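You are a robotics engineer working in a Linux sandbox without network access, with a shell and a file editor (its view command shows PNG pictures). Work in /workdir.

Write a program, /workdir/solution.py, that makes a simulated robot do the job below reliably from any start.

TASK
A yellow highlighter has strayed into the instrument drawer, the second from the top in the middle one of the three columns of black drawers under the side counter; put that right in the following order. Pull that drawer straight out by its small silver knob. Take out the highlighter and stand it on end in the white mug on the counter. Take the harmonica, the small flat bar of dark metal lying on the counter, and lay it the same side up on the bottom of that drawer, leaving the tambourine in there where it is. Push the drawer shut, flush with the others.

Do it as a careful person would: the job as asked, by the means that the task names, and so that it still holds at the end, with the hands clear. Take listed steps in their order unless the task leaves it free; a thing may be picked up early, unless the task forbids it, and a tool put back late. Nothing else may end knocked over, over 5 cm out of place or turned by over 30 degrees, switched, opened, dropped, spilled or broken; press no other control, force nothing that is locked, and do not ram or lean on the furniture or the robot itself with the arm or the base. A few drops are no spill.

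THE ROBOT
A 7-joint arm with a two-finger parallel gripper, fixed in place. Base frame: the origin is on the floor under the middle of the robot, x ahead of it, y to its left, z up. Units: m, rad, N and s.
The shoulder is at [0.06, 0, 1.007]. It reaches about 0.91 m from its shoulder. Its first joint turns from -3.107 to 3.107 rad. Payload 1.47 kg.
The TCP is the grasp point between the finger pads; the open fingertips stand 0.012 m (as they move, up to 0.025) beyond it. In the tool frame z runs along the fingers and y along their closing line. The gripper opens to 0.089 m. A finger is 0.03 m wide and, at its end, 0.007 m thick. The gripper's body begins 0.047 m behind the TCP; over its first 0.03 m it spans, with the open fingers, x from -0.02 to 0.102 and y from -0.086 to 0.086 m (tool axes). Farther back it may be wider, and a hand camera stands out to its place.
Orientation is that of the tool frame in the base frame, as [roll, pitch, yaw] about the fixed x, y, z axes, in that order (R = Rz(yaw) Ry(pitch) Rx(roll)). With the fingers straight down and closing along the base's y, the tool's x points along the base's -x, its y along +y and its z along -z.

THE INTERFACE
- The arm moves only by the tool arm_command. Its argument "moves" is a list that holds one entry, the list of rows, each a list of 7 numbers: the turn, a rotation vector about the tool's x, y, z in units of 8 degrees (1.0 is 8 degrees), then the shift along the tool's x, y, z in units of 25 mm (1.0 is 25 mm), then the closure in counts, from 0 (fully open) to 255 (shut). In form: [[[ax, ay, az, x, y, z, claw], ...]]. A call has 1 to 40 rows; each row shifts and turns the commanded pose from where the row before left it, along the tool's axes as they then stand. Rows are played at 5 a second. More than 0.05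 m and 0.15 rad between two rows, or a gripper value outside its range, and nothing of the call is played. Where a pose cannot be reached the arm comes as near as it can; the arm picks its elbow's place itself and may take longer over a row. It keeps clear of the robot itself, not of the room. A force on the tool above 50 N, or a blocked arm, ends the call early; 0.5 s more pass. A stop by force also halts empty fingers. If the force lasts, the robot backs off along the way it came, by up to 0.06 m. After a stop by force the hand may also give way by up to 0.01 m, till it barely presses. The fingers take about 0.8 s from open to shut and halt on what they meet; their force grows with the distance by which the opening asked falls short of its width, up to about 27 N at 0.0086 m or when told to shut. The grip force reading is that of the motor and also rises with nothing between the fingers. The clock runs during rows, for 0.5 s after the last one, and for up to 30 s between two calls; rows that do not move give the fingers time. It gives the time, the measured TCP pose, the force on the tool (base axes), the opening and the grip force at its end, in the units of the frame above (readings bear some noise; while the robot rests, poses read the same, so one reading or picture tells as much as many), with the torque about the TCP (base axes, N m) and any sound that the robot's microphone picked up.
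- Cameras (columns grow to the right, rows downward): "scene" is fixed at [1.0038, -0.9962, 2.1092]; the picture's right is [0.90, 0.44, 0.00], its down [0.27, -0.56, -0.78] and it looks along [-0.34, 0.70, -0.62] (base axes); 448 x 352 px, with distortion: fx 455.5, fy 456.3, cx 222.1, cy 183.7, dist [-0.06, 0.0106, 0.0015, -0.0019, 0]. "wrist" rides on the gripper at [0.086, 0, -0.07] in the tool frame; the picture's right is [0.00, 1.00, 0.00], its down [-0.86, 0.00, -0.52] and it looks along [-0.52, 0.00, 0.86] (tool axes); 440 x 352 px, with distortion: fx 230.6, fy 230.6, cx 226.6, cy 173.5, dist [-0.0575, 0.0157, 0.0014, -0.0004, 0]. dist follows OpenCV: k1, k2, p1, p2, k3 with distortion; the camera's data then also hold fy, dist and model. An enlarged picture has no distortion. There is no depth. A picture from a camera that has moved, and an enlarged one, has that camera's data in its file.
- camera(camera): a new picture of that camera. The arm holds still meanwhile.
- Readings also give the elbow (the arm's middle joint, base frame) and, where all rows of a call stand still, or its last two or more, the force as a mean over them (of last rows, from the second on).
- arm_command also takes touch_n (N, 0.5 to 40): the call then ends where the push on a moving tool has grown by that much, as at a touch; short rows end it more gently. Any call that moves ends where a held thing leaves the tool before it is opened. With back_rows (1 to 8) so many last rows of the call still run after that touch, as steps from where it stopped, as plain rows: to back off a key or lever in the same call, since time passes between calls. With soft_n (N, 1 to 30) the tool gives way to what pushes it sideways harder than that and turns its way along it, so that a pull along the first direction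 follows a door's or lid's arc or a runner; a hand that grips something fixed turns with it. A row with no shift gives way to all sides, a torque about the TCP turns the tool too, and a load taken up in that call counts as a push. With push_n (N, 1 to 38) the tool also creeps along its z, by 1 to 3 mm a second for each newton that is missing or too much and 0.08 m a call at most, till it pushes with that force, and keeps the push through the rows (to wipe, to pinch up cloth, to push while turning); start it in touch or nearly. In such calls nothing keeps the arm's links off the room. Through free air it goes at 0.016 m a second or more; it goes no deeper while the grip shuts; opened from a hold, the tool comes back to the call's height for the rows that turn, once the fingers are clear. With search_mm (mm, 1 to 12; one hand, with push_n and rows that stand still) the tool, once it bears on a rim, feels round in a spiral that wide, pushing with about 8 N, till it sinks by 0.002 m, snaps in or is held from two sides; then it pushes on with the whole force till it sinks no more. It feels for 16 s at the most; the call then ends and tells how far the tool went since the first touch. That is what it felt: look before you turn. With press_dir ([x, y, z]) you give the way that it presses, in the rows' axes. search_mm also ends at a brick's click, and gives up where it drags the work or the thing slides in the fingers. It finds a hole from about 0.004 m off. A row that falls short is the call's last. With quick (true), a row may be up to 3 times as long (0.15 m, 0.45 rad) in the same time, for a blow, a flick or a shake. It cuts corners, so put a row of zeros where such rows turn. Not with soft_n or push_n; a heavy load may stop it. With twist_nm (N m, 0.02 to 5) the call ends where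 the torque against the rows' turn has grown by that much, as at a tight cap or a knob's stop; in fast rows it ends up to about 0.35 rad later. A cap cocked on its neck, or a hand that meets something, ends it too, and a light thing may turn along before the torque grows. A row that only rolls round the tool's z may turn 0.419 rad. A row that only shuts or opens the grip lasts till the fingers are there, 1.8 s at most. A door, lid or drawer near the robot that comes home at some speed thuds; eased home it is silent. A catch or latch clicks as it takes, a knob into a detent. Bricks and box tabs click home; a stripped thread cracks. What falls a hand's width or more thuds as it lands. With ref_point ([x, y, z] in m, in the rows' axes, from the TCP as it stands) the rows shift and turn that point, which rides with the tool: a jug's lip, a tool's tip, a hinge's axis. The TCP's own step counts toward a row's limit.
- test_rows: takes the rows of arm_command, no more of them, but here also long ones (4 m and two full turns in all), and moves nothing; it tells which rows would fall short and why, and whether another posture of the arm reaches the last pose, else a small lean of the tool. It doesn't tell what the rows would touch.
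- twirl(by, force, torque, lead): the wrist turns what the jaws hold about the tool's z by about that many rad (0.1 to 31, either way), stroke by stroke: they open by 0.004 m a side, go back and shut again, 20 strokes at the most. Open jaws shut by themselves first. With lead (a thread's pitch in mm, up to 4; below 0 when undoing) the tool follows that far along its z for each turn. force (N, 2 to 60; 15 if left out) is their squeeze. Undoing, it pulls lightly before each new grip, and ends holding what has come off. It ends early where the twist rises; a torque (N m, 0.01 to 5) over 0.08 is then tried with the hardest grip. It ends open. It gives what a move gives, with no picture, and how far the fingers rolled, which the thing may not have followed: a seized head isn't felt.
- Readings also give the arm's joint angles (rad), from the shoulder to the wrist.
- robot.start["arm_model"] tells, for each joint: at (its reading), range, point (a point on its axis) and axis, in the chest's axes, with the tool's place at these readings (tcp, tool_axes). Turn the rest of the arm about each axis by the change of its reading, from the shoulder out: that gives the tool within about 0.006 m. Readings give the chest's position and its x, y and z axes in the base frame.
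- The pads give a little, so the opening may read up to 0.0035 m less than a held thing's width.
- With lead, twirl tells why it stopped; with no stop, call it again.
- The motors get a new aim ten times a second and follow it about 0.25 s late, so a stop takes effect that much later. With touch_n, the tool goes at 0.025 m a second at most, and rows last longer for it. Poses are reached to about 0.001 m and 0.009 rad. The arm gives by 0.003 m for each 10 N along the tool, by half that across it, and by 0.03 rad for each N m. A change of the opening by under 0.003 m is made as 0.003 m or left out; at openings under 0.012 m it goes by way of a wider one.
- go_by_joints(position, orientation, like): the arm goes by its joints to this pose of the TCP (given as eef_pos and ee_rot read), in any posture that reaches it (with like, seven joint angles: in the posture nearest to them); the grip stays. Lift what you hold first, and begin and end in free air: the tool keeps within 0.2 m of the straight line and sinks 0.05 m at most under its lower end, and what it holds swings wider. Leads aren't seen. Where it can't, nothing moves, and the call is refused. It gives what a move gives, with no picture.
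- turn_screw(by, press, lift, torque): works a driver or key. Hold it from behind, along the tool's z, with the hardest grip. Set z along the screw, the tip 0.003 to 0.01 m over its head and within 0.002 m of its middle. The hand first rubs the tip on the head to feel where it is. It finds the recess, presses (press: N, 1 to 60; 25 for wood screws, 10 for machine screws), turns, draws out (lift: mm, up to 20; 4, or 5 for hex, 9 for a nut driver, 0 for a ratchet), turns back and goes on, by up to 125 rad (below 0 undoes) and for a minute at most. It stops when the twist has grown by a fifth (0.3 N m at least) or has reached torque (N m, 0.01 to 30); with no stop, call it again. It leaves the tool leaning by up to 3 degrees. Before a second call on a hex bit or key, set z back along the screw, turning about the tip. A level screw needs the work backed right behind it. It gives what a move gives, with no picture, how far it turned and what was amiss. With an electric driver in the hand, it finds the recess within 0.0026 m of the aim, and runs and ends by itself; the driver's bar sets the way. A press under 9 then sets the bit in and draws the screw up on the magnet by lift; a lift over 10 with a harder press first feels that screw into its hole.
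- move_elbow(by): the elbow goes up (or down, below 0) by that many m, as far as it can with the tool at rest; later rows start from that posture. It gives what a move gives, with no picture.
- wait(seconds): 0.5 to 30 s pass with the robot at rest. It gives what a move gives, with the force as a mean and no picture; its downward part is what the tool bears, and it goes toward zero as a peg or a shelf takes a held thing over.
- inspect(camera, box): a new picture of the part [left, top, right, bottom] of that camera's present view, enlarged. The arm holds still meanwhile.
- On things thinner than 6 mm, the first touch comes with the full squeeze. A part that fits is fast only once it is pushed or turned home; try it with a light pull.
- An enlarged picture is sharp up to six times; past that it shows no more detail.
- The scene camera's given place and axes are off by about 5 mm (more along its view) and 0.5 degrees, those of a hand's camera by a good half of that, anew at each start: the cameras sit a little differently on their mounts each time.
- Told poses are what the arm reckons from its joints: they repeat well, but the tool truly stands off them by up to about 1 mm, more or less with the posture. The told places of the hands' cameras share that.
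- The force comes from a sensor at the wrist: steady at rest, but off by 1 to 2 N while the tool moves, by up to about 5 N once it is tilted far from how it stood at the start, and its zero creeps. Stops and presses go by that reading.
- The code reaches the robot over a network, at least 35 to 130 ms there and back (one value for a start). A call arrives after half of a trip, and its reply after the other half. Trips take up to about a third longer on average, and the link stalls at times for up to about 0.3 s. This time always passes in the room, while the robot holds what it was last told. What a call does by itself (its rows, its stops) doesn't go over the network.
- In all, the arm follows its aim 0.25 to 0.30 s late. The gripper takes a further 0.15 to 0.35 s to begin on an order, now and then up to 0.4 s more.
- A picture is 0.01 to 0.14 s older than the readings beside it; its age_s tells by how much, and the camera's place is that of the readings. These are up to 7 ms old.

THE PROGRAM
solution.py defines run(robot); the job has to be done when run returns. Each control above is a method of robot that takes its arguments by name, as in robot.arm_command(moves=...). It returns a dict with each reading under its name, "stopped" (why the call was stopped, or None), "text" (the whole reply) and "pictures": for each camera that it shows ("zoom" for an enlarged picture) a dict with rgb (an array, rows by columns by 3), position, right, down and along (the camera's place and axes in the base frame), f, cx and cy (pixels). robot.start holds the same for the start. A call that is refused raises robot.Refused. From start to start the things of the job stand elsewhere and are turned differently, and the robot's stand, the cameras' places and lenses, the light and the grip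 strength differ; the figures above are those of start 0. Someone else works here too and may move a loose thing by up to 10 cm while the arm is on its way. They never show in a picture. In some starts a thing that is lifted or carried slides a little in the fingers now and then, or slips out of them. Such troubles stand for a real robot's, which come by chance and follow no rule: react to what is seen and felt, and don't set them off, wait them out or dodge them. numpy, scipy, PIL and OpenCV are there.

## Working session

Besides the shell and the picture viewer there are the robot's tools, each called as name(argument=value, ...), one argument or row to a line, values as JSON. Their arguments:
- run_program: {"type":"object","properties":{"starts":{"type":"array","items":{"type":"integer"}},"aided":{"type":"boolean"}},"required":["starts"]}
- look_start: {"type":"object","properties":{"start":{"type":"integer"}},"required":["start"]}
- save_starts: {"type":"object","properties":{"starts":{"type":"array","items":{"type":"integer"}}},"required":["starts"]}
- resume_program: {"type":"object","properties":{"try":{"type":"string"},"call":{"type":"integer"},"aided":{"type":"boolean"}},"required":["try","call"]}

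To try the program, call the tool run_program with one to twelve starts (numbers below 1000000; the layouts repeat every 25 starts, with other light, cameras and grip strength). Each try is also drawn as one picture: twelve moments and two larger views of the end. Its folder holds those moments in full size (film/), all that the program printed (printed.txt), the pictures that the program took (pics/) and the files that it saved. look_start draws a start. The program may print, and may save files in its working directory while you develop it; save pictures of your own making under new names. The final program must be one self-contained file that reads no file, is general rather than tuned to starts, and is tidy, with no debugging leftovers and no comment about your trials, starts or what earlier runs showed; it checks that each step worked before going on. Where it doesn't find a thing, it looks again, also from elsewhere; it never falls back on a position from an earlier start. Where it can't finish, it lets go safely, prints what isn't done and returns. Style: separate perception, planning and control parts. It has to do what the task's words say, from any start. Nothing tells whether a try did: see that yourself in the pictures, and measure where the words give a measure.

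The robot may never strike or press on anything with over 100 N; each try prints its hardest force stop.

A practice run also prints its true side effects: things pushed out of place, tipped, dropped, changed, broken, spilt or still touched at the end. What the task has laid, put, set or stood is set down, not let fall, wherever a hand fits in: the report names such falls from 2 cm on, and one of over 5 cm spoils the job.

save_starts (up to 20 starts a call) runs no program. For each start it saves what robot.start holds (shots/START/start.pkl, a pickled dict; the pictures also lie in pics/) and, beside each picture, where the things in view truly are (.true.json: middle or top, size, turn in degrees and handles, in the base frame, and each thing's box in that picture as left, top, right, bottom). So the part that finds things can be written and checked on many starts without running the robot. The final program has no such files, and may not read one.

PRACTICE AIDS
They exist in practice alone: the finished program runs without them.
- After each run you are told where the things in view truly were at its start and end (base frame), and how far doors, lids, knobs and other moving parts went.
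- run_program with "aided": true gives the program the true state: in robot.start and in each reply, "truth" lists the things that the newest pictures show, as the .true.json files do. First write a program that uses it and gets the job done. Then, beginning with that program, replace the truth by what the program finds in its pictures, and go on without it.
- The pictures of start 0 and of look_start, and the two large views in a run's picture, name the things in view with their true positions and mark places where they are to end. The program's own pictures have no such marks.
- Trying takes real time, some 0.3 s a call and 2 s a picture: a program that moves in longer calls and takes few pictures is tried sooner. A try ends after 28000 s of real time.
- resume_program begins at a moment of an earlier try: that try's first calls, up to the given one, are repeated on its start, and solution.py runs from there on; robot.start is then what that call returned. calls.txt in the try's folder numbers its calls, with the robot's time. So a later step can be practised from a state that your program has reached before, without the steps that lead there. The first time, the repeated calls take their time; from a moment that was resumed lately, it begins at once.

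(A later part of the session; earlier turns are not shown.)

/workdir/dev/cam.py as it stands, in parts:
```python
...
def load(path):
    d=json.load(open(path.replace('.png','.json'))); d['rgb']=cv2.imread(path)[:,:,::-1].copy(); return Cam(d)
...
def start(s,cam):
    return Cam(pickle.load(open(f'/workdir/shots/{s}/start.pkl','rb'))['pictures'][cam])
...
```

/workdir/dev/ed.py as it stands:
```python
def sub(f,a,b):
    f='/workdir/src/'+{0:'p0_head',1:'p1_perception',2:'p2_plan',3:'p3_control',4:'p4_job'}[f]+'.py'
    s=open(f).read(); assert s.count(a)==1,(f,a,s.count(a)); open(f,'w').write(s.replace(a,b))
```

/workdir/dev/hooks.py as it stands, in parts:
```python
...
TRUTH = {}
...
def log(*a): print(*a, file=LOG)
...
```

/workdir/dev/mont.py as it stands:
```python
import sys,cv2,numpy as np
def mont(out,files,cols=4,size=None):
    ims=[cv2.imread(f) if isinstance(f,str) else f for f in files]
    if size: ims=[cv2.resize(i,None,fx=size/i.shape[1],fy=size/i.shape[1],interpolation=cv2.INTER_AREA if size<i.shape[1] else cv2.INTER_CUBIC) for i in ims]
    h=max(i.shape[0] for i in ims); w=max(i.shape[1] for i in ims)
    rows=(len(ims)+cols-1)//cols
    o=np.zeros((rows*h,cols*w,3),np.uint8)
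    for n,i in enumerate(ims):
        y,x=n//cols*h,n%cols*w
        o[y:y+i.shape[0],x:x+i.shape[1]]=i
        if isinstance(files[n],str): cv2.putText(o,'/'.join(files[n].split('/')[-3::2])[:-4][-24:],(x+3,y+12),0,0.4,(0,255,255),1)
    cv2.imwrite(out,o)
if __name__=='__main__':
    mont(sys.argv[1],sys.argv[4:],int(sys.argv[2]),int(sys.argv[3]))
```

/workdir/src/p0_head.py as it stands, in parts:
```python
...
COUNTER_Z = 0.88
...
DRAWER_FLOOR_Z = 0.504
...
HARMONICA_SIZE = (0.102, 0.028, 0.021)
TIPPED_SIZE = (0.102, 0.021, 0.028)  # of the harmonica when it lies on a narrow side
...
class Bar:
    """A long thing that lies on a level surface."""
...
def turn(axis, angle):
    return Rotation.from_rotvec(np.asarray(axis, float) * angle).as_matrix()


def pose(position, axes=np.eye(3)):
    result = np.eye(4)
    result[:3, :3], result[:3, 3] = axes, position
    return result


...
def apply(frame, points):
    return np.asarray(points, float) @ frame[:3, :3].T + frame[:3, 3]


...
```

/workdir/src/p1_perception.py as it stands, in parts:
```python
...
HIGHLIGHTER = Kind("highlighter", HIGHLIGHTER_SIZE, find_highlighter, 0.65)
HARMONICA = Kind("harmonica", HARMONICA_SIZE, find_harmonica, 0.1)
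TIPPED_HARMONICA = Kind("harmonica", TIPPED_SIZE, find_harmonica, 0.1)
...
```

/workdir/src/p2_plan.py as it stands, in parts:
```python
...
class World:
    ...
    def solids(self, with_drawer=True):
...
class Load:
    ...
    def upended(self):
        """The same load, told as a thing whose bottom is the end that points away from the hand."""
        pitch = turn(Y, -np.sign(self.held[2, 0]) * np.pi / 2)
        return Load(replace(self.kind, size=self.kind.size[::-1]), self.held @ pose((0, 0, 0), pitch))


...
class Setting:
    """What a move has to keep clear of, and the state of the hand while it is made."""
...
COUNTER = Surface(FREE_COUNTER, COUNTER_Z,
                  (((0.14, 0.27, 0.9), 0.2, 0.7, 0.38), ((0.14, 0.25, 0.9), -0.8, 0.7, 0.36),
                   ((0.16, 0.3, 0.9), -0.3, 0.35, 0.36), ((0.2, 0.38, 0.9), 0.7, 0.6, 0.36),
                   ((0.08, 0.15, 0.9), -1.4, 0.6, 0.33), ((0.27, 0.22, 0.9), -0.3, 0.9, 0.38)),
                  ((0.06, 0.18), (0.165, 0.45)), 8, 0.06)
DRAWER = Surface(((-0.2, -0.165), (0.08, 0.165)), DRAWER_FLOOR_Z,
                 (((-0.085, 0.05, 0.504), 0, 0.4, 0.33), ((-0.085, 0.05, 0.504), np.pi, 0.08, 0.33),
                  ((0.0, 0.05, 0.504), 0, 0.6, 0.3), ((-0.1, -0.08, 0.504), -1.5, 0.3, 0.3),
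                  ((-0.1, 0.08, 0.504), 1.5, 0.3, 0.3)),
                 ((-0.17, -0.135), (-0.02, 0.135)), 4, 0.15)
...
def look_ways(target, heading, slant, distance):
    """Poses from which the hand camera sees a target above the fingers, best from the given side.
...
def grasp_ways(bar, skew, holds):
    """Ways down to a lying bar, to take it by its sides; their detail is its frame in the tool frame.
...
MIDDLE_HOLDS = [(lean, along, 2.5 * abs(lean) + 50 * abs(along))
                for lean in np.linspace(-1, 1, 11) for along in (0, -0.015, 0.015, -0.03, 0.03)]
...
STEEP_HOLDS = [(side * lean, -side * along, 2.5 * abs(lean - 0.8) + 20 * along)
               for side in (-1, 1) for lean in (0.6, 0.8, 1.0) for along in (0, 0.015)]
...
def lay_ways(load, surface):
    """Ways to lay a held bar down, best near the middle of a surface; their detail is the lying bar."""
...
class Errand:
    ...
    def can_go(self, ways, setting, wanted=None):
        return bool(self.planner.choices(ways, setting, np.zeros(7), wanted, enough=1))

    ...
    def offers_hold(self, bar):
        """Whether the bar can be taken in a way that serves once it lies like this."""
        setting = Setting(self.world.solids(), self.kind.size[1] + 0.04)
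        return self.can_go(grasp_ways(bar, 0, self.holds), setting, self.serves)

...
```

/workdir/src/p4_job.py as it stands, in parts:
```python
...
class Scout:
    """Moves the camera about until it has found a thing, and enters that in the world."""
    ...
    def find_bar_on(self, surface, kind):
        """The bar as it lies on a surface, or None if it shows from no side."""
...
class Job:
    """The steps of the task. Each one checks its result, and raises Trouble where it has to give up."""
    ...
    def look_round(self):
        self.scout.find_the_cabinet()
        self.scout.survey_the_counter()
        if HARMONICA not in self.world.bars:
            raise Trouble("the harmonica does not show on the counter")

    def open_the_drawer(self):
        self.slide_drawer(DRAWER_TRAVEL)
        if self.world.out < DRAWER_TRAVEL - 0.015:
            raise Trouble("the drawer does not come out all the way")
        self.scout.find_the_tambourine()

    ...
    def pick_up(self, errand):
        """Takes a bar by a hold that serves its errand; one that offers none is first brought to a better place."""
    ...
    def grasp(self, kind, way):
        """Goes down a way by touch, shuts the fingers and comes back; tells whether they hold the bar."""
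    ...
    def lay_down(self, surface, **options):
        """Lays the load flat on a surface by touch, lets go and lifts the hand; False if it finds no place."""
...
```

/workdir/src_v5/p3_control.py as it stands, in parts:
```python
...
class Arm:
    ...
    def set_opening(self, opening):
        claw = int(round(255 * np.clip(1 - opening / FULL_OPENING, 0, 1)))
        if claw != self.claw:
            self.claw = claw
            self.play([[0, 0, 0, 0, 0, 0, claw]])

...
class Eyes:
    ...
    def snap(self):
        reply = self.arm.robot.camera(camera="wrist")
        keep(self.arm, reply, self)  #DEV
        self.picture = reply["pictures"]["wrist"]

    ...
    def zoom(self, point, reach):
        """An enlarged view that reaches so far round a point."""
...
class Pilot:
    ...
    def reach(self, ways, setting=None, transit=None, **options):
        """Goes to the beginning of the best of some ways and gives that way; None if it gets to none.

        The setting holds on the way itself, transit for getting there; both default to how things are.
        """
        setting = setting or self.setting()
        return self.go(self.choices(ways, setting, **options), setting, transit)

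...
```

```bash
cd /workdir; cat src/p4_job.py
```

```text
# ======================================================================================
# The job
# ======================================================================================

class Scout:
    """Moves the camera about until it has found a thing, and enters that in the world."""

    def __init__(self, arm, pilot, world):
        self.arm, self.pilot, self.world = arm, pilot, world
        self.eyes = Eyes(arm)
        self.looks = {surface: deque(surface.looks) for surface in (COUNTER, DRAWER)}

    def find_the_cabinet(self):
        """Places the robot before the cabinet: roughly from where it stands, then from close by."""
        arm = self.arm
        arm.kinematics.place_base(np.linalg.inv(self.first_sight_of_cabinet()))
        mark(self, 'coarse')  #DEV
        arm.set_opening(FULL_OPENING)
        ways = front_ways()
        for _ in range(4):
            rough = self.pilot.setting()
            rough.room = rough.room.padded(0.025)
            way = self.pilot.reach(ways, rough, rough)
            if way is None:
                break
            self.eyes.snap()
            self.eyes.calibrate()
            cabinet = find_cabinet([self.eyes.view()], arm.base[:3, 3])
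            if cabinet is not None:
                arm.kinematics.place_base(np.linalg.inv(cabinet) @ arm.base)
                mark(self, 'fine')  #DEV
                return
            ways = [other for other in ways if gap_between(other.chain[0], way.chain[0])[0] > 0.03]
        raise Trouble("the knobs do not show from before the cabinet")

    def first_sight_of_cabinet(self):
        """The cabinet's frame in the base frame. The hand may draw in and roll to show more of it."""
        arm = self.arm
        views = [View(picture, np.eye(4)) for picture in arm.robot.start["pictures"].values()]
        drawn_in = shifted(arm.tool, -0.06 * unit(arm.tool[:3, 3] * (1, 1, 0)))
        for roll in (0, 0.7, -0.7, 1.4, -1.4, None):
            cabinet = find_cabinet(views[-4:], np.zeros(3))
            if cabinet is not None:
                return cabinet
            if roll is not None:
                arm.glide(drawn_in @ pose((0, 0, 0), turn(Z, roll)), touch_n=8)
                views += [View(arm.robot.camera(camera=name)["pictures"][name], np.eye(4))
                          for name in ("scene", "wrist")]
        raise Trouble("the drawers are nowhere to be seen")

    def views_of(self, surface):
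        """Views of a surface from one side after another, beginning with the side that served last."""
        looks = self.looks[surface]
        for _ in range(len(looks)):
            if self.pilot.reach(look_ways(*looks[0])):
                yield self.eyes.look()
            looks.rotate(-1)

    def find_the_mug(self):
        """Finds the mug and its handle from two sides or more; gives the enlarged views of it."""
        self.world.mug = None
        feet, zooms = [], []
        for view in self.views_of(COUNTER):
            foot, _ = find_mug(view, COUNTER.area)
            zoom = self.eyes.zoom(foot + Z * 0.05, 0.1)
            foot, plainness = find_mug(zoom, around(foot, 0.012))
            log('mug', foot, round(plainness, 2))  #DEV
            if plainness < 0.13:
                continue
            if feet and np.linalg.norm(foot - feet[-1]) > 0.01:
                feet, zooms = [], []
            feet.append(foot)
            zooms.append(zoom)
            if len(feet) > 1:
                foot = np.mean(feet, axis=0)
                handle_yaw, lead = find_handle(zooms, foot)
                log('handle', round(np.degrees(handle_yaw)), round(lead, 3))  #DEV
                if lead > 0.1 or len(feet) > 3:
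                    self.world.mug = Mug(foot, handle_yaw)
                    mark(self, 'mug')  #DEV
                    return zooms
        raise Trouble("the mug is nowhere to be seen")

    def survey_the_counter(self):
        """Finds the mug anew, and the harmonica unless it is in the hand."""
        self.find_the_mug()
        if not self.arm.load or self.arm.load.kind is HIGHLIGHTER:
            self.find_bar_on(COUNTER, HARMONICA)

    def mug_is_there(self):
        """Whether the newest picture shows the mug where it is believed to stand."""
        known = self.world.mug.foot
        foot, plainness = find_mug(self.eyes.view(), around(known, 0.04))
        log('mug there', (foot - known) * 1000, round(plainness, 2))  #DEV
        return plainness > 0.07 and np.linalg.norm(foot - known) < 0.008

    def mug_is_filled(self):
        """Whether the highlighter's top shows over the mug: from here, or else from two sides."""
        world = self.world
        world.mug_filled = True
        view = self.eyes.look()
        views = [view] if self.mug_is_there() else self.find_the_mug()
        spreads = [highlighter_spread(view, world.mug) for view in views]
        world.mug_filled = all(spreads)
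        if world.mug_filled:
            world.mug.spread = max(spreads)
        return world.mug_filled

    def find_the_tambourine(self):
        self.world.tambourine = None
        for view in self.views_of(DRAWER):
            centre, plainness = find_tambourine(view, ((-0.11, -0.08), (0.09, 0.08)))
            log('tambourine', centre, round(plainness, 2))  #DEV
            if plainness > 0.25:
                self.world.tambourine = centre
                return
        raise Trouble("the tambourine does not show in the open drawer")

    def spot(self, kind, view, area, ground):
        """The bar that fits a view best within an area, and how plainly; other things are left out."""
        if ground == COUNTER_Z:
            hulls = [grid(*[np.linspace(*span, 4) for span in spans]) for spans in COUNTER_THINGS]
            hulls += mug_hull(self.world.mug)
        else:
            hulls = [tambourine_hull(self.world.tambourine)]
        for hull in hulls:
            view.hide(hull)
        return kind.find(view, area, ground)

    def find_bar_on(self, surface, kind):
        """The bar as it lies on a surface, or None if it shows from no side."""
        self.world.bars.pop(kind, None)
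        for view in self.views_of(surface):
            bar, _ = self.spot(kind, view, surface.area, surface.ground)
            if bar:
                zoom = self.eyes.zoom(bar.centre, 0.085)
                bar, plainness = self.spot(kind, zoom, around(bar.centre, 0.03), surface.ground)
                log(kind.name, bar, round(plainness, 2))  #DEV
                if plainness > kind.plain + 0.04:
                    self.world.bars[kind] = bar
                    mark(self, kind.name)  #DEV
                    return bar
        return None

    def find_bar(self, kind, likely):
        """Looks for a bar on the surface where it is likely to be, then on the other."""
        bar = self.find_bar_on(likely, kind) or self.find_bar_on(DRAWER if likely is COUNTER else COUNTER, kind)
        if not bar:
            raise Trouble(f"the {kind.name} is nowhere to be seen")
        return bar

    def bar_is_there(self, kind):
        """Whether a new picture shows a bar where it is believed to lie; makes that place more exact."""
        known = self.world.bars.pop(kind)
        bar, plainness = self.spot(kind, self.eyes.look(), around(known.centre, 0.04), known.ground)
        log('bar there', bar and ((bar.centre - known.centre) * 1000, round(np.degrees(bar.yaw - known.yaw))), round(plainness, 2))  #DEV
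        if (plainness < kind.plain or np.linalg.norm(bar.centre - known.centre) > 0.01
                or abs(np.sin(bar.yaw - known.yaw)) > 0.15):
            self.looks[surface_under(self.arm.tool)].rotate(-1)
            return False
        self.world.bars[kind] = replace(bar, yaw=known.yaw + np.arctan(np.tan(bar.yaw - known.yaw)))
        mark(self, kind.name)  #DEV
        return True


class Job:
    """The steps of the task. Each one checks its result, and raises Trouble where it has to give up."""

    TRIES = 6
    KNOB_WIDTH, KNOB_OPENING = 0.016, 0.04
    ARM_GIVE = 0.00015  # sideways, in metres for each newton

    def __init__(self, robot):
        self.arm, self.world = Arm(robot), World()
        self.pilot = Pilot(self.arm, self.world)
        self.scout = Scout(self.arm, self.pilot, self.world)

    # ---- The steps ---------------------------------------------------------------------

    def look_round(self):
        self.scout.find_the_cabinet()
        self.scout.survey_the_counter()
        if HARMONICA not in self.world.bars:
            raise Trouble("the harmonica does not show on the counter")

    def open_the_drawer(self):
        self.slide_drawer(DRAWER_TRAVEL)
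        if self.world.out < DRAWER_TRAVEL - 0.015:
            raise Trouble("the drawer does not come out all the way")
        self.scout.find_the_tambourine()

    def stand_highlighter_in_mug(self):
        errand = self.errand(HIGHLIGHTER, END_HOLDS, lambda load: mug_ways(self.world.mug, load.held))
        for _ in range(self.TRIES):
            try:
                self.pick_up(errand)
                if not self.stand_in_mug():
                    self.lay_out(errand)
            except Slip as slip:
                self.draw_back_after(slip)
            if surface_under(self.arm.tool) is COUNTER and self.scout.mug_is_filled():
                return
        raise Trouble("the highlighter does not get into the mug")

    def lay_harmonica_in_drawer(self):
        errand = self.errand(HARMONICA, MIDDLE_HOLDS, lambda load: lay_ways(load, DRAWER))
        for _ in range(self.TRIES):
            try:
                self.pick_up(errand)
                if not self.lay_down(DRAWER):
                    self.lay_out(errand)
                elif self.scout.find_bar_on(DRAWER, HARMONICA):
                    return
            except Slip as slip:
                self.draw_back_after(slip)
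        raise Trouble("the harmonica does not get into the drawer")

    def shut_the_drawer(self):
        self.world.tambourine = None
        self.world.bars.clear()
        self.slide_drawer(0)
        if self.world.out > 0.004:
            raise Trouble(f"the drawer stops {self.world.out * 1000:.0f} mm short of shut")
        self.pilot.reach(front_ways())

    # ---- The drawer --------------------------------------------------------------------

    def slide_drawer(self, goal):
        """Takes the knob and eases the drawer to its stop, which is so far out."""
        arm, approaches = self.arm, list(KNOB_APPROACHES)
        for _ in range(self.TRIES):
            way = self.face_the_knob(goal, approaches)
            rest = arm.force
            arm.glide(shifted(way.chain[1], -0.015 * way.chain[1][:3, 2]), step=0.012)
            arm.feel(way.chain[1], 5)
            slid = arm.grip(self.KNOB_WIDTH) and self.draw_knob(goal, rest)
            arm.set_opening(self.KNOB_OPENING)
            arm.glide(shifted(arm.tool, -0.06 * arm.tool[:3, 2]), step=0.015)
            if slid:
                return
        raise Trouble("the fingers get no hold on the knob")

    def face_the_knob(self, goal, approaches):
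        """Goes before the knob, from another side if it does not show; gives the way to it as it is seen."""
        world = self.world
        self.arm.set_opening(self.KNOB_OPENING)
        setting = Setting(world.solids(with_drawer=False), self.KNOB_OPENING)
        while way := self.pilot.reach(knob_ways(world.knob, world.out - goal, approaches), setting):
            seen, plainness = find_knob(self.scout.eyes.look(), world.knob)
            log('knob', (seen - world.knob) * 1000, round(plainness, 2), way.detail)  #DEV
            if plainness > 0.3:
                if abs(seen[0] + world.out) > 0.02:
                    world.out = float(np.clip(-seen[0], 0, DRAWER_TRAVEL))
                side = way.chain[0][:3, 1]
                return knob_ways(world.knob + side * (side @ (seen - world.knob)), world.out - goal, [way.detail])[0]
            approaches.remove(way.detail)
        raise Trouble("the knob does not show or is out of reach")

    def draw_knob(self, goal, rest):
        """Slides the held knob to the stop in stages, giving way to sideways pushes; False if it slips."""
        arm, world = self.arm, self.world
        grasp, out = arm.tool, world.out
        outward = np.sign(goal - DRAWER_TRAVEL / 2)
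        near = goal - outward * 0.006
        stages = np.linspace(out, near, 2 + int(abs(near - out) / 0.065))[1:]
        for aim, touch, step in [(stage, 15, 0.005) for stage in stages] + [(goal + outward * 0.008, 5, 0.0007)]:
            place = arm.tool[:3, 3] + self.ARM_GIVE * (arm.force - rest)
            place[0] = grasp[0, 3] + out - aim
            stopped = arm.feel(pose(place, grasp[:3, :3]), touch, step)
            if arm.opening < arm.EMPTY:
                return False
            world.out = out + grasp[0, 3] - arm.tool[0, 3]
            if stopped:
                break
        log('out', world.out, stopped)  #DEV
        return True

    # ---- The bars ----------------------------------------------------------------------

    def errand(self, kind, holds, final_ways):
        return Errand(self.pilot.planner, self.world, kind, holds, final_ways)

    def pick_up(self, errand):
        """Takes a bar by a hold that serves its errand; one that offers none is first brought to a better place."""
        kind = errand.kind
        for _ in range(self.TRIES):
            if kind not in self.world.bars:
                self.scout.find_bar(kind, surface_under(self.arm.tool))
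            if way := self.go_to_bar(kind, errand.holds, errand.serves):
                if self.take(kind, way):
                    return
            elif way := self.go_to_bar(kind, MIDDLE_HOLDS):
                if self.take(kind, way):
                    self.lay_out(errand)
            elif not self.drag_out(errand):
                raise Trouble(f"the hand cannot get at the {kind.name}")
        raise Trouble(f"the fingers get no hold on the {kind.name}")

    def go_to_bar(self, kind, holds, wanted=None):
        """Goes over a bar with the fingers set for it; gives the way down, or None if there is none."""
        for skew, play in GRASP_STYLES:
            setting = Setting(self.world.solids(), kind.size[1] + play)
            choices = self.pilot.choices(grasp_ways(self.world.bars[kind], skew, holds), setting, wanted=wanted)
            if choices:
                self.arm.set_opening(setting.opening)
                if way := self.pilot.go(choices, setting):
                    log('grasp', skew, play, way.detail[:3, 3], way.detail[2, 0].round(2))  #DEV
                    return way
        return None

    def take(self, kind, way):
        """Goes down a way to a bar, if that still lies there, and lifts it; tells whether that worked."""
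        bars = self.world.bars
        planned = bars[kind].frame
        if not self.scout.bar_is_there(kind):
            return False
        correction = bars[kind].frame @ np.linalg.inv(planned)
        way = self.pilot.onward([replace(way, chain=[correction @ tool for tool in way.chain])], self.pilot.setting())
        if way is None:
            return False
        del bars[kind]
        return self.grasp(kind, way)

    def grasp(self, kind, way):
        """Goes down a way by touch, shuts the fingers and comes back; tells whether they hold the bar."""
        arm = self.arm
        above, grasp = way.chain
        opening = arm.opening
        arm.glide(above)
        touched = arm.feel(grasp, 4)
        if gap_between(arm.tool, grasp)[0] < 0.005:
            if touched:
                arm.glide(shifted(arm.tool, Z * 0.0015))
            if arm.grip(kind.size[1]):
                arm.load = Load(kind, way.detail)
            else:
                arm.set_opening(opening)
        arm.glide(above, step=0.012)
        return arm.load is not None

    def lower(self, target):
        """Lowers the load till it rests on something; gives how far above the target that is."""
        arm = self.arm
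        if not arm.feel(shifted(target, Z * 0.008), 3):
            arm.feel(shifted(target, -Z * 0.012), 2.5, 0.0012)
        log('lowered', (arm.tool[:3, 3] - target[:3, 3]) * 1000)  #DEV
        return arm.tool[2, 3] - target[2, 3]

    def stand_in_mug(self):
        """Stands the held highlighter in the mug and lets go; False if it is not held well enough for that."""
        arm, scout, world, load = self.arm, self.scout, self.world, self.arm.load
        for _ in range(self.TRIES):
            if not self.pilot.reach(mug_ways(world.mug, load.held), world.setting_for(load)):
                break
            scout.eyes.snap()
            load.held = find_held_highlighter(scout.eyes.hand_view(), load.held)
            mark(scout, 'held')  #DEV
            if scout.mug_is_there():
                way = self.pilot.onward(mug_ways(world.mug, load.held), world.setting_for(load))
                if way is None:
                    continue
                look, over, _ = way.chain
                arm.glide(look, over, step=0.015)
                if -0.0055 < self.lower(way.detail) < 0.018:  # it rests neither on the counter nor on the rim
                    arm.release()
                arm.glide(over, look, step=0.012)
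                if arm.load is None:
                    return True
            scout.survey_the_counter()
        return False

    def lay_down(self, surface, **options):
        """Lays the load flat on a surface by touch, lets go and lifts the hand; False if it finds no place."""
        arm, load = self.arm, self.arm.load
        for _ in range(3):
            way = self.pilot.reach(lay_ways(load, surface), self.world.setting_for(load), **options)
            if way is None:
                break
            lying = way.detail.frame @ np.linalg.inv(load.held)
            left = self.lower(lying)
            if left < 0.035:
                if left > 0.004:
                    arm.feel(lying, 9, 0.0015)  # it hangs aslant, and this levels it between the pads
                arm.release()
                self.world.bars[load.kind] = way.detail
            arm.glide(way.chain[0])
            if arm.load is None:
                return True
            if surface is DRAWER:
                self.scout.find_the_tambourine()
            else:
                self.scout.survey_the_counter()
        return False

    def lay_out(self, errand):
        """Lays the load on the counter where it can be taken in a better way."""
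        if not self.lay_down(COUNTER, wanted=lambda way: errand.offers_hold(way.detail), enough=4):
            raise Trouble(f"there is no place to lay the {errand.kind.name}")

    def turn_over(self, kind, cover):
        """Takes a wrongly lying harmonica in a hold with its lettered cover on top; tells whether that worked.

        The cover is given as its normal in the bar's frame. The hand stands the harmonica on end,
        lets go, and comes again from that side.
        """
        arm, pilot = self.arm, self.pilot
        errand = self.errand(kind, STEEP_HOLDS, lambda load: lay_ways(load.upended(), COUNTER))
        self.pick_up(errand)
        lying, arm.load = arm.load, arm.load.upended()
        end_kind, cover = arm.load.kind, arm.load.held[:3, :3].T @ lying.held[:3, :3] @ cover

        def regrasps(bar):
            return standing_grasp_ways(bar.centre, turn(Z, bar.yaw) @ cover)

        opening = HARMONICA.size[1] + GRASP_STYLES[0][1]
        setting = Setting(self.world.solids(), opening)
        if not self.lay_down(COUNTER, wanted=lambda way: errand.can_go(regrasps(way.detail), setting), enough=4):
            arm.load = lying
            raise Trouble("there is no place to stand the harmonica on end")
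        arm.set_opening(opening)
        way = pilot.reach(regrasps(self.world.bars[end_kind]))
        del self.world.bars[end_kind]
        return way is not None and self.grasp(HARMONICA, way)

    def drag_out(self, errand):
        """Draws a bar that the open fingers cannot get round to a freer place; False if there is no way."""
        arm = self.arm
        arm.set_opening(0)
        transit = self.pilot.setting()
        bar = self.world.bars.pop(errand.kind)
        setting = self.pilot.setting()
        way = bar.ground > DRAWER_FLOOR_Z + 0.1 and self.pilot.reach(errand.drag_ways(bar, setting), setting, transit)
        if not way:
            return False
        _, press, bend, end, _ = way.chain
        log('drag', press[:3, 3] - bar.centre, bend[:3, 3] - press[:3, 3], end[:3, 3] - press[:3, 3])  #DEV
        if arm.feel(shifted(press, -Z * 0.008), 3, 0.003) and gap_between(arm.tool, press)[0] < 0.008:
            sink = Z * (arm.tool[2, 3] - press[2, 3] - 0.0015)
            arm.glide(*(shifted(tool, sink) for tool in (press, bend, end)), step=0.006)
        arm.glide(shifted(arm.tool, Z * 0.04), step=0.012)
        return True

    def draw_back_after(self, slip):
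        """Lifts the empty hand off whatever has fallen under it."""
        print(f"Trying again: {slip}.")
        way = self.pilot.onward([Way([self.arm.tool, shifted(self.arm.tool, Z * 0.05)])], self.pilot.setting())
        if way:
            self.arm.glide(way.chain[1], step=0.012)

    def let_go(self):
        """Sets down what the hand still holds, wherever that can be done."""
        arm = self.arm
        for surface in (COUNTER, DRAWER):
            if arm.load:
                with suppress(Trouble):
                    self.lay_down(surface)
        if arm.load and arm.feel(shifted(arm.tool, -Z * 0.4), 3):
            arm.release()
            arm.glide(shifted(arm.tool, Z * 0.05))


def run(robot):
    job = Job(robot)
    steps = (("find the drawers, the mug and the harmonica", job.look_round),
             ("pull the drawer out", job.open_the_drawer),
             ("stand the highlighter in the mug", job.stand_highlighter_in_mug),
             ("lay the harmonica in the drawer", job.lay_harmonica_in_drawer),
             ("push the drawer shut", job.shut_the_drawer))
    for number, (_, step) in enumerate(steps):
        log('=====', _)  #DEV
        try:
            step()
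        except (Trouble, robot.Refused) as trouble:
            with suppress(Trouble, robot.Refused):
                job.let_go()
            print(f"Stopped, as {trouble}. Not done: {'; '.join(name for name, _ in steps[number:])}.")
            return
    print("Done: the highlighter stands in the mug, and the harmonica lies in the shut drawer.")
```

```bash
cd /workdir; cat dev/x11.py; cat dev/t42.py; cat dev/lib2.py; cat dev/build.sh; cat dev/hooks.py; ls runs | tail -40
```

```text
def true_bar(job, ref=None):
    job.scout.eyes.snap(); t = TRUTH['harmonica']; B = job.arm.base
    c = apply(B, t['centre']); yaw = np.radians(t['yaw']) + np.arctan2(B[1, 0], B[0, 0])
    if ref is not None and np.cos(yaw - ref) < 0: yaw += np.pi
    log('STATE', c, round(np.degrees(yaw)), t['tilt'], 'cpu', round(time.process_time()))
    return Bar(c, yaw, TIPPED_SIZE if 45 < t['tilt'] < 135 else HARMONICA_SIZE)
def photos(job, bar):
    sc = job.scout
    for h, s, d in ((bar.yaw + np.pi / 2, 0.9, 0.22), (bar.yaw - np.pi / 2, 0.9, 0.22), (0, 0.3, 0.22), (-0.8, 0.7, 0.36), (0.2, 0.7, 0.38)):
        if job.pilot.reach(look_ways(bar.centre, h, s, d)):
            stage_shot(sc, bar)
def stage_shot(sc, bar):
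    sc.eyes.look(); sc.eyes.zoom(bar.centre, 0.085)
_bit = Scout.bar_is_there
def bar_is_there(self, kind):
    if kind is HARMONICA: return _bit(self, kind)
    stage_shot(self, self.world.bars[kind]); return True
Scout.bar_is_there = bar_is_there
def real_run(robot):
    job = Job(robot); job.look_round(); arm, pilot, world = job.arm, job.pilot, job.world
    kind = HARMONICA
    side = 1 if int(round(robot.start['pictures']['scene']['f'] * 10)) % 2 else -1
    for k in range(4):
        # a quarter turn each time: stand it on end, take it by the neighbouring side
        new = TIPPED_HARMONICA if kind is HARMONICA else HARMONICA
        errand = job.errand(kind, STEEP_HOLDS, lambda load: lay_ways(load.upended(), COUNTER))
        job.pick_up(errand)
        lying, arm.load = arm.load, arm.load.upended()
        end_kind, cover = arm.load.kind, side * Y
        def regrasps(bar):
            facing = turn(Z, bar.yaw) @ cover; up = np.sign(lying.held[2, 0]) * -Z
            standing = pose(bar.centre, np.column_stack([up, np.cross(facing, up), facing]))
            ways = [replace(way, chain=[standing @ tool for tool in way.chain]) for way in grasp_ways(Bar(np.zeros(3), 0, new.size), 0, STEEP_HOLDS)]
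            return ways
        opening = new.size[1] + 0.02; setting = Setting(world.solids(), opening)
        assert job.lay_down(COUNTER, wanted=lambda way: errand.can_go(regrasps(way.detail), setting), enough=4)
        arm.set_opening(opening); b = world.bars[end_kind]
        way = pilot.reach(regrasps(b)); del world.bars[end_kind]
        log('STOOD err', (true_bar(job).centre - b.centre) * 1000)
        assert job.grasp(new, way)
        job.lay_out(job.errand(new, STEEP_HOLDS, lambda load: lay_ways(load.upended(), COUNTER)))
        kind = new; b = world.bars[kind]; t = true_bar(job, b.yaw); log('LAID err', (t.centre - b.centre) * 1000); world.bars[kind] = t
        photos(job, t)
from lib2 import *
for name,S in shots(sys.argv[1]):
    ims=[]
    for i,s in enumerate(S):
        if s['tag']=='stage_shot_z':
            im=cv2.resize(bgr(view_of(s)),(330,264)); cv2.putText(im,f"{i} {s['T']['harmonica']['tilt']}",(5,20),0,.6,(0,255,0),2); ims.append(im)
    while len(ims)%5: ims.append(ims[0]*0)
    cv2.imwrite('/workdir/pics/a.png',np.vstack([np.hstack(ims[i:i+5]) for i in range(0,len(ims),5)]))
from lib import *
def log(*a): pass
def shots(*pats):
    for p in pats:
        for f in sorted(glob.glob(f'/workdir/runs/{p}*/shots.pkl')):
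            S=pickle.load(open(f,'rb')); T={}
            for s in S:
                B=s['base']; dy=np.arctan2(B[1,0],B[0,0])
                for t in s['truth'] or []:
                    t=dict(t)
                    if 'centre' in t: t['c']=apply(B,t['centre'])
                    if 'yaw' in t: t['y']=np.radians(t['yaw'])+dy
                    T[t['name']]=t
                s['T']=dict(T)
            if S: yield f.split('/')[-2],S
def view_of(s): return prep(s,s['offset'])
#!/bin/bash
# usage: build.sh [experiment file]   |   build.sh final
cd /workdir
if [ "$1" = final ]; then cat src/p*.py | grep -v '#DEV' > solution.py
else cat src/p*.py dev/hooks.py $1 > solution.py; fi
python3 -m py_compile solution.py && rm -rf __pycache__
import pickle, time, sys, traceback
np.set_printoptions(precision=4, suppress=True, linewidth=220)
SHOTS = []
TRUTH = {}
LOG = open('log.txt', 'w', buffering=1)
def log(*a): print(*a, file=LOG)
def things(o):
    return {x['name']: x for x in o.get('truth', None) or []}
def see(o):
    for n, t in things(o).items():
        if n in ('mug', 'harmonica', 'highlighter', 'highlighter cap', 'tambourine'):
            if n in TRUTH and np.linalg.norm(np.subtract(TRUTH[n]['centre'], t['centre'])) > 0.003 and 'B' in TRUTH: log('TRUTH', n, apply(TRUTH['B'], t['centre']), t['tilt'])
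            TRUTH[n] = t
def trace(arm, o):
    T = arm.tool
    log('   t=%.1f' % o['clock'], 'p', T[:3, 3], 'z', T[:3, 2].round(2), 'F', arm.force.round(1), 'w', o['width'], o['grip_force'], 'q', np.round(o['joint angles'], 2), o['stopped'] or '', [l for l in o['text'].split('\n') if 'sound' in l or 'heard' in l] or '')
def true_base(o):
    dr = things(o)['centre second drawer']; k = np.array(dr['handles'][0]); a = -unit(dr['axis']); k = k + a * dr['now']
    return np.linalg.inv(pose([k[0], k[1], 0], np.column_stack([a, np.cross(Z, a), Z])))
def keep(arm, o, eyes):
    f = sys._getframe(2); names = []
    while f and len(names) < 2:
        if f.f_code.co_name not in ('look', 'snap', 'views_of'): names.append(f.f_code.co_name)
        f = f.f_back
    tag = names[0] + ('_z' if 'zoom' in o['pictures'] else ''); see(o); log('  shot', len(SHOTS), tag)
    SHOTS.append(dict(tag=tag, pic=list(o['pictures'].values())[0], base=arm.base.copy(), tool=arm.tool, offset=eyes.offset, load=arm.load and (arm.load.kind.name, arm.load.held), reading={k: v for k, v in arm.reading.items() if k not in ('pictures', 'truth')}, truth=o.get('truth')))
def mark(scout, what):
    arm, w = scout.arm, scout.world; B = arm.base; dy = np.arctan2(B[1, 0], B[0, 0])
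    if 'B' not in TRUTH: return
    per = lambda a, p: round(float((np.degrees(a) + p / 2) % p - p / 2), 1)
    try:
        if what in ('coarse', 'fine'):
            E = B @ np.linalg.inv(TRUTH['B']); log('ERR', what, (E[:2, 3] * 1000).round(1), per(np.arctan2(E[1, 0], E[0, 0]), 360), 'offset', (scout.eyes.offset * 1000).round(1))
        elif what == 'mug':
            t = TRUTH['mug']; y = np.radians(t['yaw']) + dy; log('ERR mug', ((w.mug.foot - apply(B, t['centre']) + 0.019 * level(y))[:2] * 1000).round(1), per(w.mug.handle_yaw - y, 360))
        elif what == 'harmonica':
            t = TRUTH[what]; b = w.bars[HARMONICA]; log('ERR harmonica', ((b.centre - apply(B, t['centre'])) * 1000).round(1), per(b.yaw - np.radians(t['yaw']) - dy, 180))
        else:
            a, c = (apply(B, TRUTH[n]['centre']) for n in ('highlighter', 'highlighter cap')); u = unit(c - a)
            F = w.bars[HIGHLIGHTER].frame if what == 'highlighter' else arm.tool @ arm.load.held
            log('ERR', what, ((F[:3, 3] - a - u * 0.0078) * 1000).round(1), np.degrees(np.arccos(F[:3, 0] @ u)).round(1))
    except KeyError: pass
real_run = run
def run(robot):
    if things(robot.start): TRUTH['B'] = true_base(robot.start); see(robot.start)
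    try: real_run(robot)
    finally: pickle.dump(SHOTS, open('shots.pkl', 'wb')); log('cpu', time.process_time())
018_start37
019_start35
019_start38
019_start39
020_start50
020_start51
020_start52
020_start53
020_start54
020_start55
021_start56
021_start57
021_start58
021_start59
022_start15
022_start16
022_start17
022_start18
022_start19
022_start20
022_start21
022_start22
022_start23
022_start24
023_start1000
023_start1109
023_start20001
023_start21010
023_start300002
023_start310011
023_start4003
023_start50004
023_start600005
023_start7006
023_start80007
023_start900008
024_start62
024_start66
025_start62
025_start82
```

```bash
cd /workdir/dev; python3 t42.py 025_start62; cp ../pics/a.png ../pics/a62.png; python3 t42.py 025_start82; cp ../pics/a.png ../pics/a82.png; grep -E "STATE|STOOD|LAID" ../runs/025_*/log.txt; cat lib.py
```

```text
../runs/025_start62/log.txt:STATE [0.1051 0.3146 0.931 ] 67 90 cpu 19
../runs/025_start62/log.txt:STOOD err [ 0.1258 -0.4389  0.    ]
../runs/025_start62/log.txt:STATE [0.12   0.3152 0.894 ] -135 90 cpu 27
../runs/025_start62/log.txt:LAID err [-0.0235  0.2378  0.    ]
../runs/025_start62/log.txt:STATE [0.12   0.3294 0.931 ] -29 90 cpu 34
../runs/025_start62/log.txt:STOOD err [ 0.0054 -0.6201  0.    ]
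../runs/025_start62/log.txt:STATE [0.1193 0.3145 0.89  ] -135 180 cpu 41
../runs/025_start62/log.txt:LAID err [-0.7321 -0.4678 -0.5   ]
../runs/025_start82/log.txt:STATE [0.1046 0.3154 0.931 ] 45 90 cpu 14
../runs/025_start82/log.txt:STOOD err [-0.4292  0.3703  0.    ]
../runs/025_start82/log.txt:STATE [0.1196 0.3134 0.894 ] 45 90 cpu 18
../runs/025_start82/log.txt:LAID err [-0.4247 -1.5959  0.    ]
../runs/025_start82/log.txt:STATE [0.1056 0.3144 0.931 ] -27 90 cpu 27
../runs/025_start82/log.txt:STOOD err [ 0.5731 -0.6274  0.    ]
../runs/025_start82/log.txt:STATE [0.1046 0.3154 0.89  ] 360 180 cpu 31
../runs/025_start82/log.txt:LAID err [-0.4292  0.3703 -0.5   ]
import sys,pickle,json,glob,time,os
import numpy as np, cv2
sys.path.insert(0,'/workdir/dev')
from mont import mont
for f in sorted(glob.glob('/workdir/src/p[012]*.py')): exec(compile(open(f).read(),f,'exec'),globals())
np.set_printoptions(precision=1,suppress=True,linewidth=200)
def log(*a): print(*a)
def true_base_of(t):
    dr=t['centre second drawer']; k=np.array(dr['handles'][0]); a=-unit(dr['axis']); k=k+a*dr['now']
    return np.linalg.inv(pose([k[0],k[1],0],np.column_stack([a,np.cross(Z,a),Z])))
def start_of(n):
    s=pickle.load(open(f'/workdir/shots/{n}/start.pkl','rb'))
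    t={x['name']:x for c in ['scene','wrist'] for x in json.load(open(f'/workdir/shots/{n}/pics/000_{c}.true.json'))['things']}
    return s,t
def runs(*pats):
    for p in pats:
        for f in sorted(glob.glob(f'/workdir/runs/{p}*/shots.pkl')):
            S=pickle.load(open(f,'rb')); T={}
            for s in S:
                B=s['base']; dy=np.arctan2(B[1,0],B[0,0]); s['seen']=set()
                for t in s['truth'] or []:
                    t=dict(t); s['seen'].add(t['name'])
                    if 'centre' in t: t['c']=apply(B,t['centre'])
                    if 'yaw' in t: t['y']=np.radians(t['yaw'])+dy
                    T[t['name']]=t
                s['T']=dict(T); s['view']=View(s['pic'],B)
            if S: yield f.split('/')[-2],{s['tag']:s for s in S}
def tmug(s):
    t=s['T']['mug']; c=t['c']-0.019*level(t['y']); c[2]=COUNTER_Z; return Mug(c,t['y'])
def tharm(s):
    t=s['T']['harmonica']; c=t['c'].copy(); c[2]=(COUNTER_Z if c[2]>.8 else DRAWER_FLOOR_Z)+.0105; return Bar(c,t['y'],HARMONICA_SIZE)
def bgr(v): return v.rgb[:,:,::-1].astype(np.uint8).copy()
def ferr(F): return np.array([F[0,3]*1000,F[1,3]*1000,np.degrees(np.arctan2(F[1,0],F[0,0]))])
def toolview(s,off=0):
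    v=View(s['pic'],np.linalg.inv(s['tool'])@s['base'],off); return v
def prep(s,off=np.zeros(3),tool=False):
    T=np.eye(4) if tool else s['tool']
    v=toolview(s,off) if tool else View(s['pic'],s['base'],s['tool'][:3,:3]@off); b=finger_balls(s['reading']['width'])
    if 'scene' not in s['tag']:
        for f in np.split(b,2): v.hide_balls(np.column_stack([apply(T,f[:,:3]),f[:,3]+.002]))
    return v
def dang(a,b,per=360): return (np.degrees(a-b)+per/2)%per-per/2
def draw(v,outline,im=None,col=(0,255,0)):
    im=bgr(v) if im is None else im
    for p,w in zip(v.pixels(outline[0][0]),outline[2][0]):
        if abs(w)>.01 and v.holds(p): im[int(round(p[1])),int(round(p[0]))]=col if w>0 else (0,0,255)
    return im
```

View /workdir/pics/a62.png

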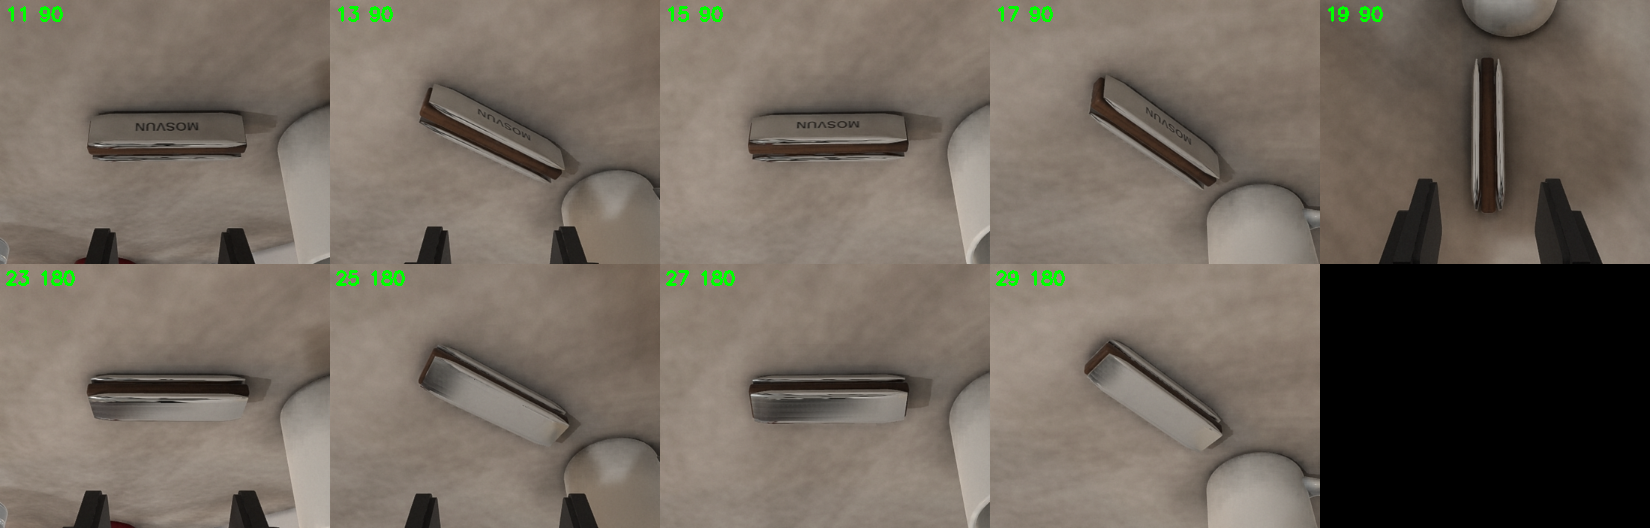

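View /workdir/pics/a82.png

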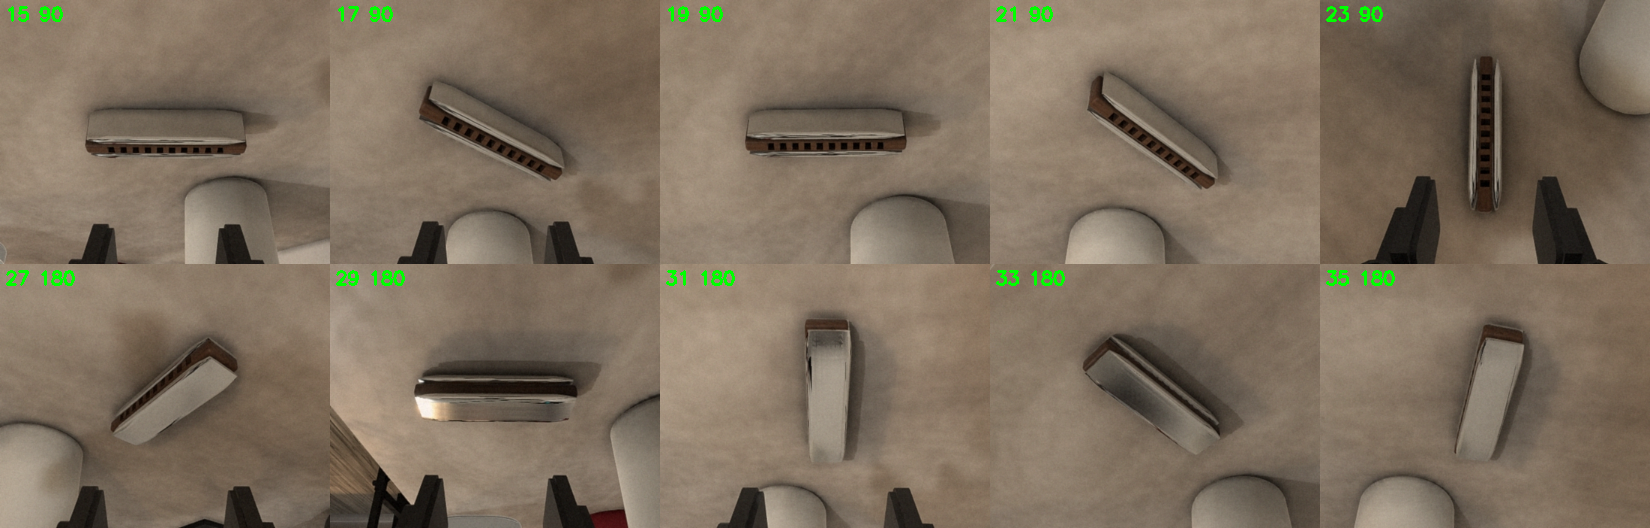

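```bash
cd /workdir; cat dev/ed.py; python3 - <<'E'
import sys; sys.path.insert(0,'dev')
from ed import sub
sub(4,'''        if ground == COUNTER_Z:
''','''        if np.isclose(ground, COUNTER_Z, atol=0.01):
''')
E
cat > dev/x12.py <<'E'
def true_bar(job, ref=None):
    job.scout.eyes.snap(); t = TRUTH['harmonica']; B = job.arm.base
    c = apply(B, t['centre']); yaw = np.radians(t['yaw']) + np.arctan2(B[1, 0], B[0, 0])
    if ref is not None and np.cos(yaw - ref) < 0: yaw += np.pi
    log('STATE', c, round(np.degrees(yaw)), t['tilt'], 'cpu', round(time.process_time()))
    size = TIPPED_SIZE if 45 < t['tilt'] < 135 else HARMONICA_SIZE
    c[2] = (COUNTER_Z if c[2] > 0.8 else DRAWER_FLOOR_Z) + size[2] / 2
    return Bar(c, yaw, size)
def photos(job, bar, surface):
    for look in surface.looks:
        if job.pilot.reach(look_ways(*look)):
            stage_shot(job.scout, bar)
def stage_shot(sc, bar):
    sc.eyes.look(); sc.eyes.zoom(bar.centre, 0.085)
_bit = Scout.bar_is_there
def bar_is_there(self, kind):
    if kind is HARMONICA and not STAGED: return _bit(self, kind)
    stage_shot(self, self.world.bars[kind]); return True
Scout.bar_is_there = bar_is_there
STAGED = []
def quarter(job, kind, side, lay_wanted=None):
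    arm, pilot, world = job.arm, job.pilot, job.world
    new = TIPPED_HARMONICA if kind is HARMONICA else HARMONICA
    errand = job.errand(kind, STEEP_HOLDS, lambda load: lay_ways(load.upended(), COUNTER))
    job.pick_up(errand); STAGED.append(1)
    lying, arm.load = arm.load, arm.load.upended()
    end_kind, cover = arm.load.kind, side * Y
    def regrasps(bar):
        facing = turn(Z, bar.yaw) @ cover; up = np.sign(lying.held[2, 0]) * -Z
        standing = pose(bar.centre, np.column_stack([up, np.cross(facing, up), facing]))
        return [replace(way, chain=[standing @ tool for tool in way.chain]) for way in grasp_ways(Bar(np.zeros(3), 0, new.size), 0, STEEP_HOLDS)]
    opening = new.size[1] + 0.02; setting = Setting(world.solids(), opening)
    assert job.lay_down(COUNTER, wanted=lambda way: errand.can_go(regrasps(way.detail), setting), enough=4)
    arm.set_opening(opening); b = world.bars[end_kind]
    way = pilot.reach(regrasps(b)); del world.bars[end_kind]
    assert job.grasp(new, way)
    return new
def real_run(robot):
    job = Job(robot); job.look_round(); arm, pilot, world = job.arm, job.pilot, job.world
    job.open_the_drawer(); job.scout.find_bar_on(DRAWER, HIGHLIGHTER)
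    kind = HARMONICA
    rng = np.random.default_rng(int(robot.start['pictures']['scene']['f'] * 100))
    side = rng.choice([-1, 1])
    for k in range(2):
        kind = quarter(job, kind, side)
        errand = job.errand(kind, MIDDLE_HOLDS, lambda load: lay_ways(load, DRAWER))
        for surface in (COUNTER, DRAWER, COUNTER):
            if not arm.load: job.pick_up(errand if surface is DRAWER else job.errand(kind, MIDDLE_HOLDS, lambda load: lay_ways(load, COUNTER)))
            salt = rng.integers(1000)
            assert job.lay_down(surface, wanted=lambda way: hash((salt, *way.detail.centre.round(3), round(way.detail.yaw, 2))) % 12 == 0 and (surface is DRAWER or errand.offers_hold(way.detail)), enough=4)
            b = world.bars[kind]; t = true_bar(job, b.yaw); log('LAID err', (t.centre - b.centre) * 1000); world.bars[kind] = t
            photos(job, t, surface)
E
dev/build.sh dev/x12.py
```

```text
def sub(f,a,b):
    f='/workdir/src/'+{0:'p0_head',1:'p1_perception',2:'p2_plan',3:'p3_control',4:'p4_job'}[f]+'.py'
    s=open(f).read(); assert s.count(a)==1,(f,a,s.count(a)); open(f,'w').write(s.replace(a,b))
```

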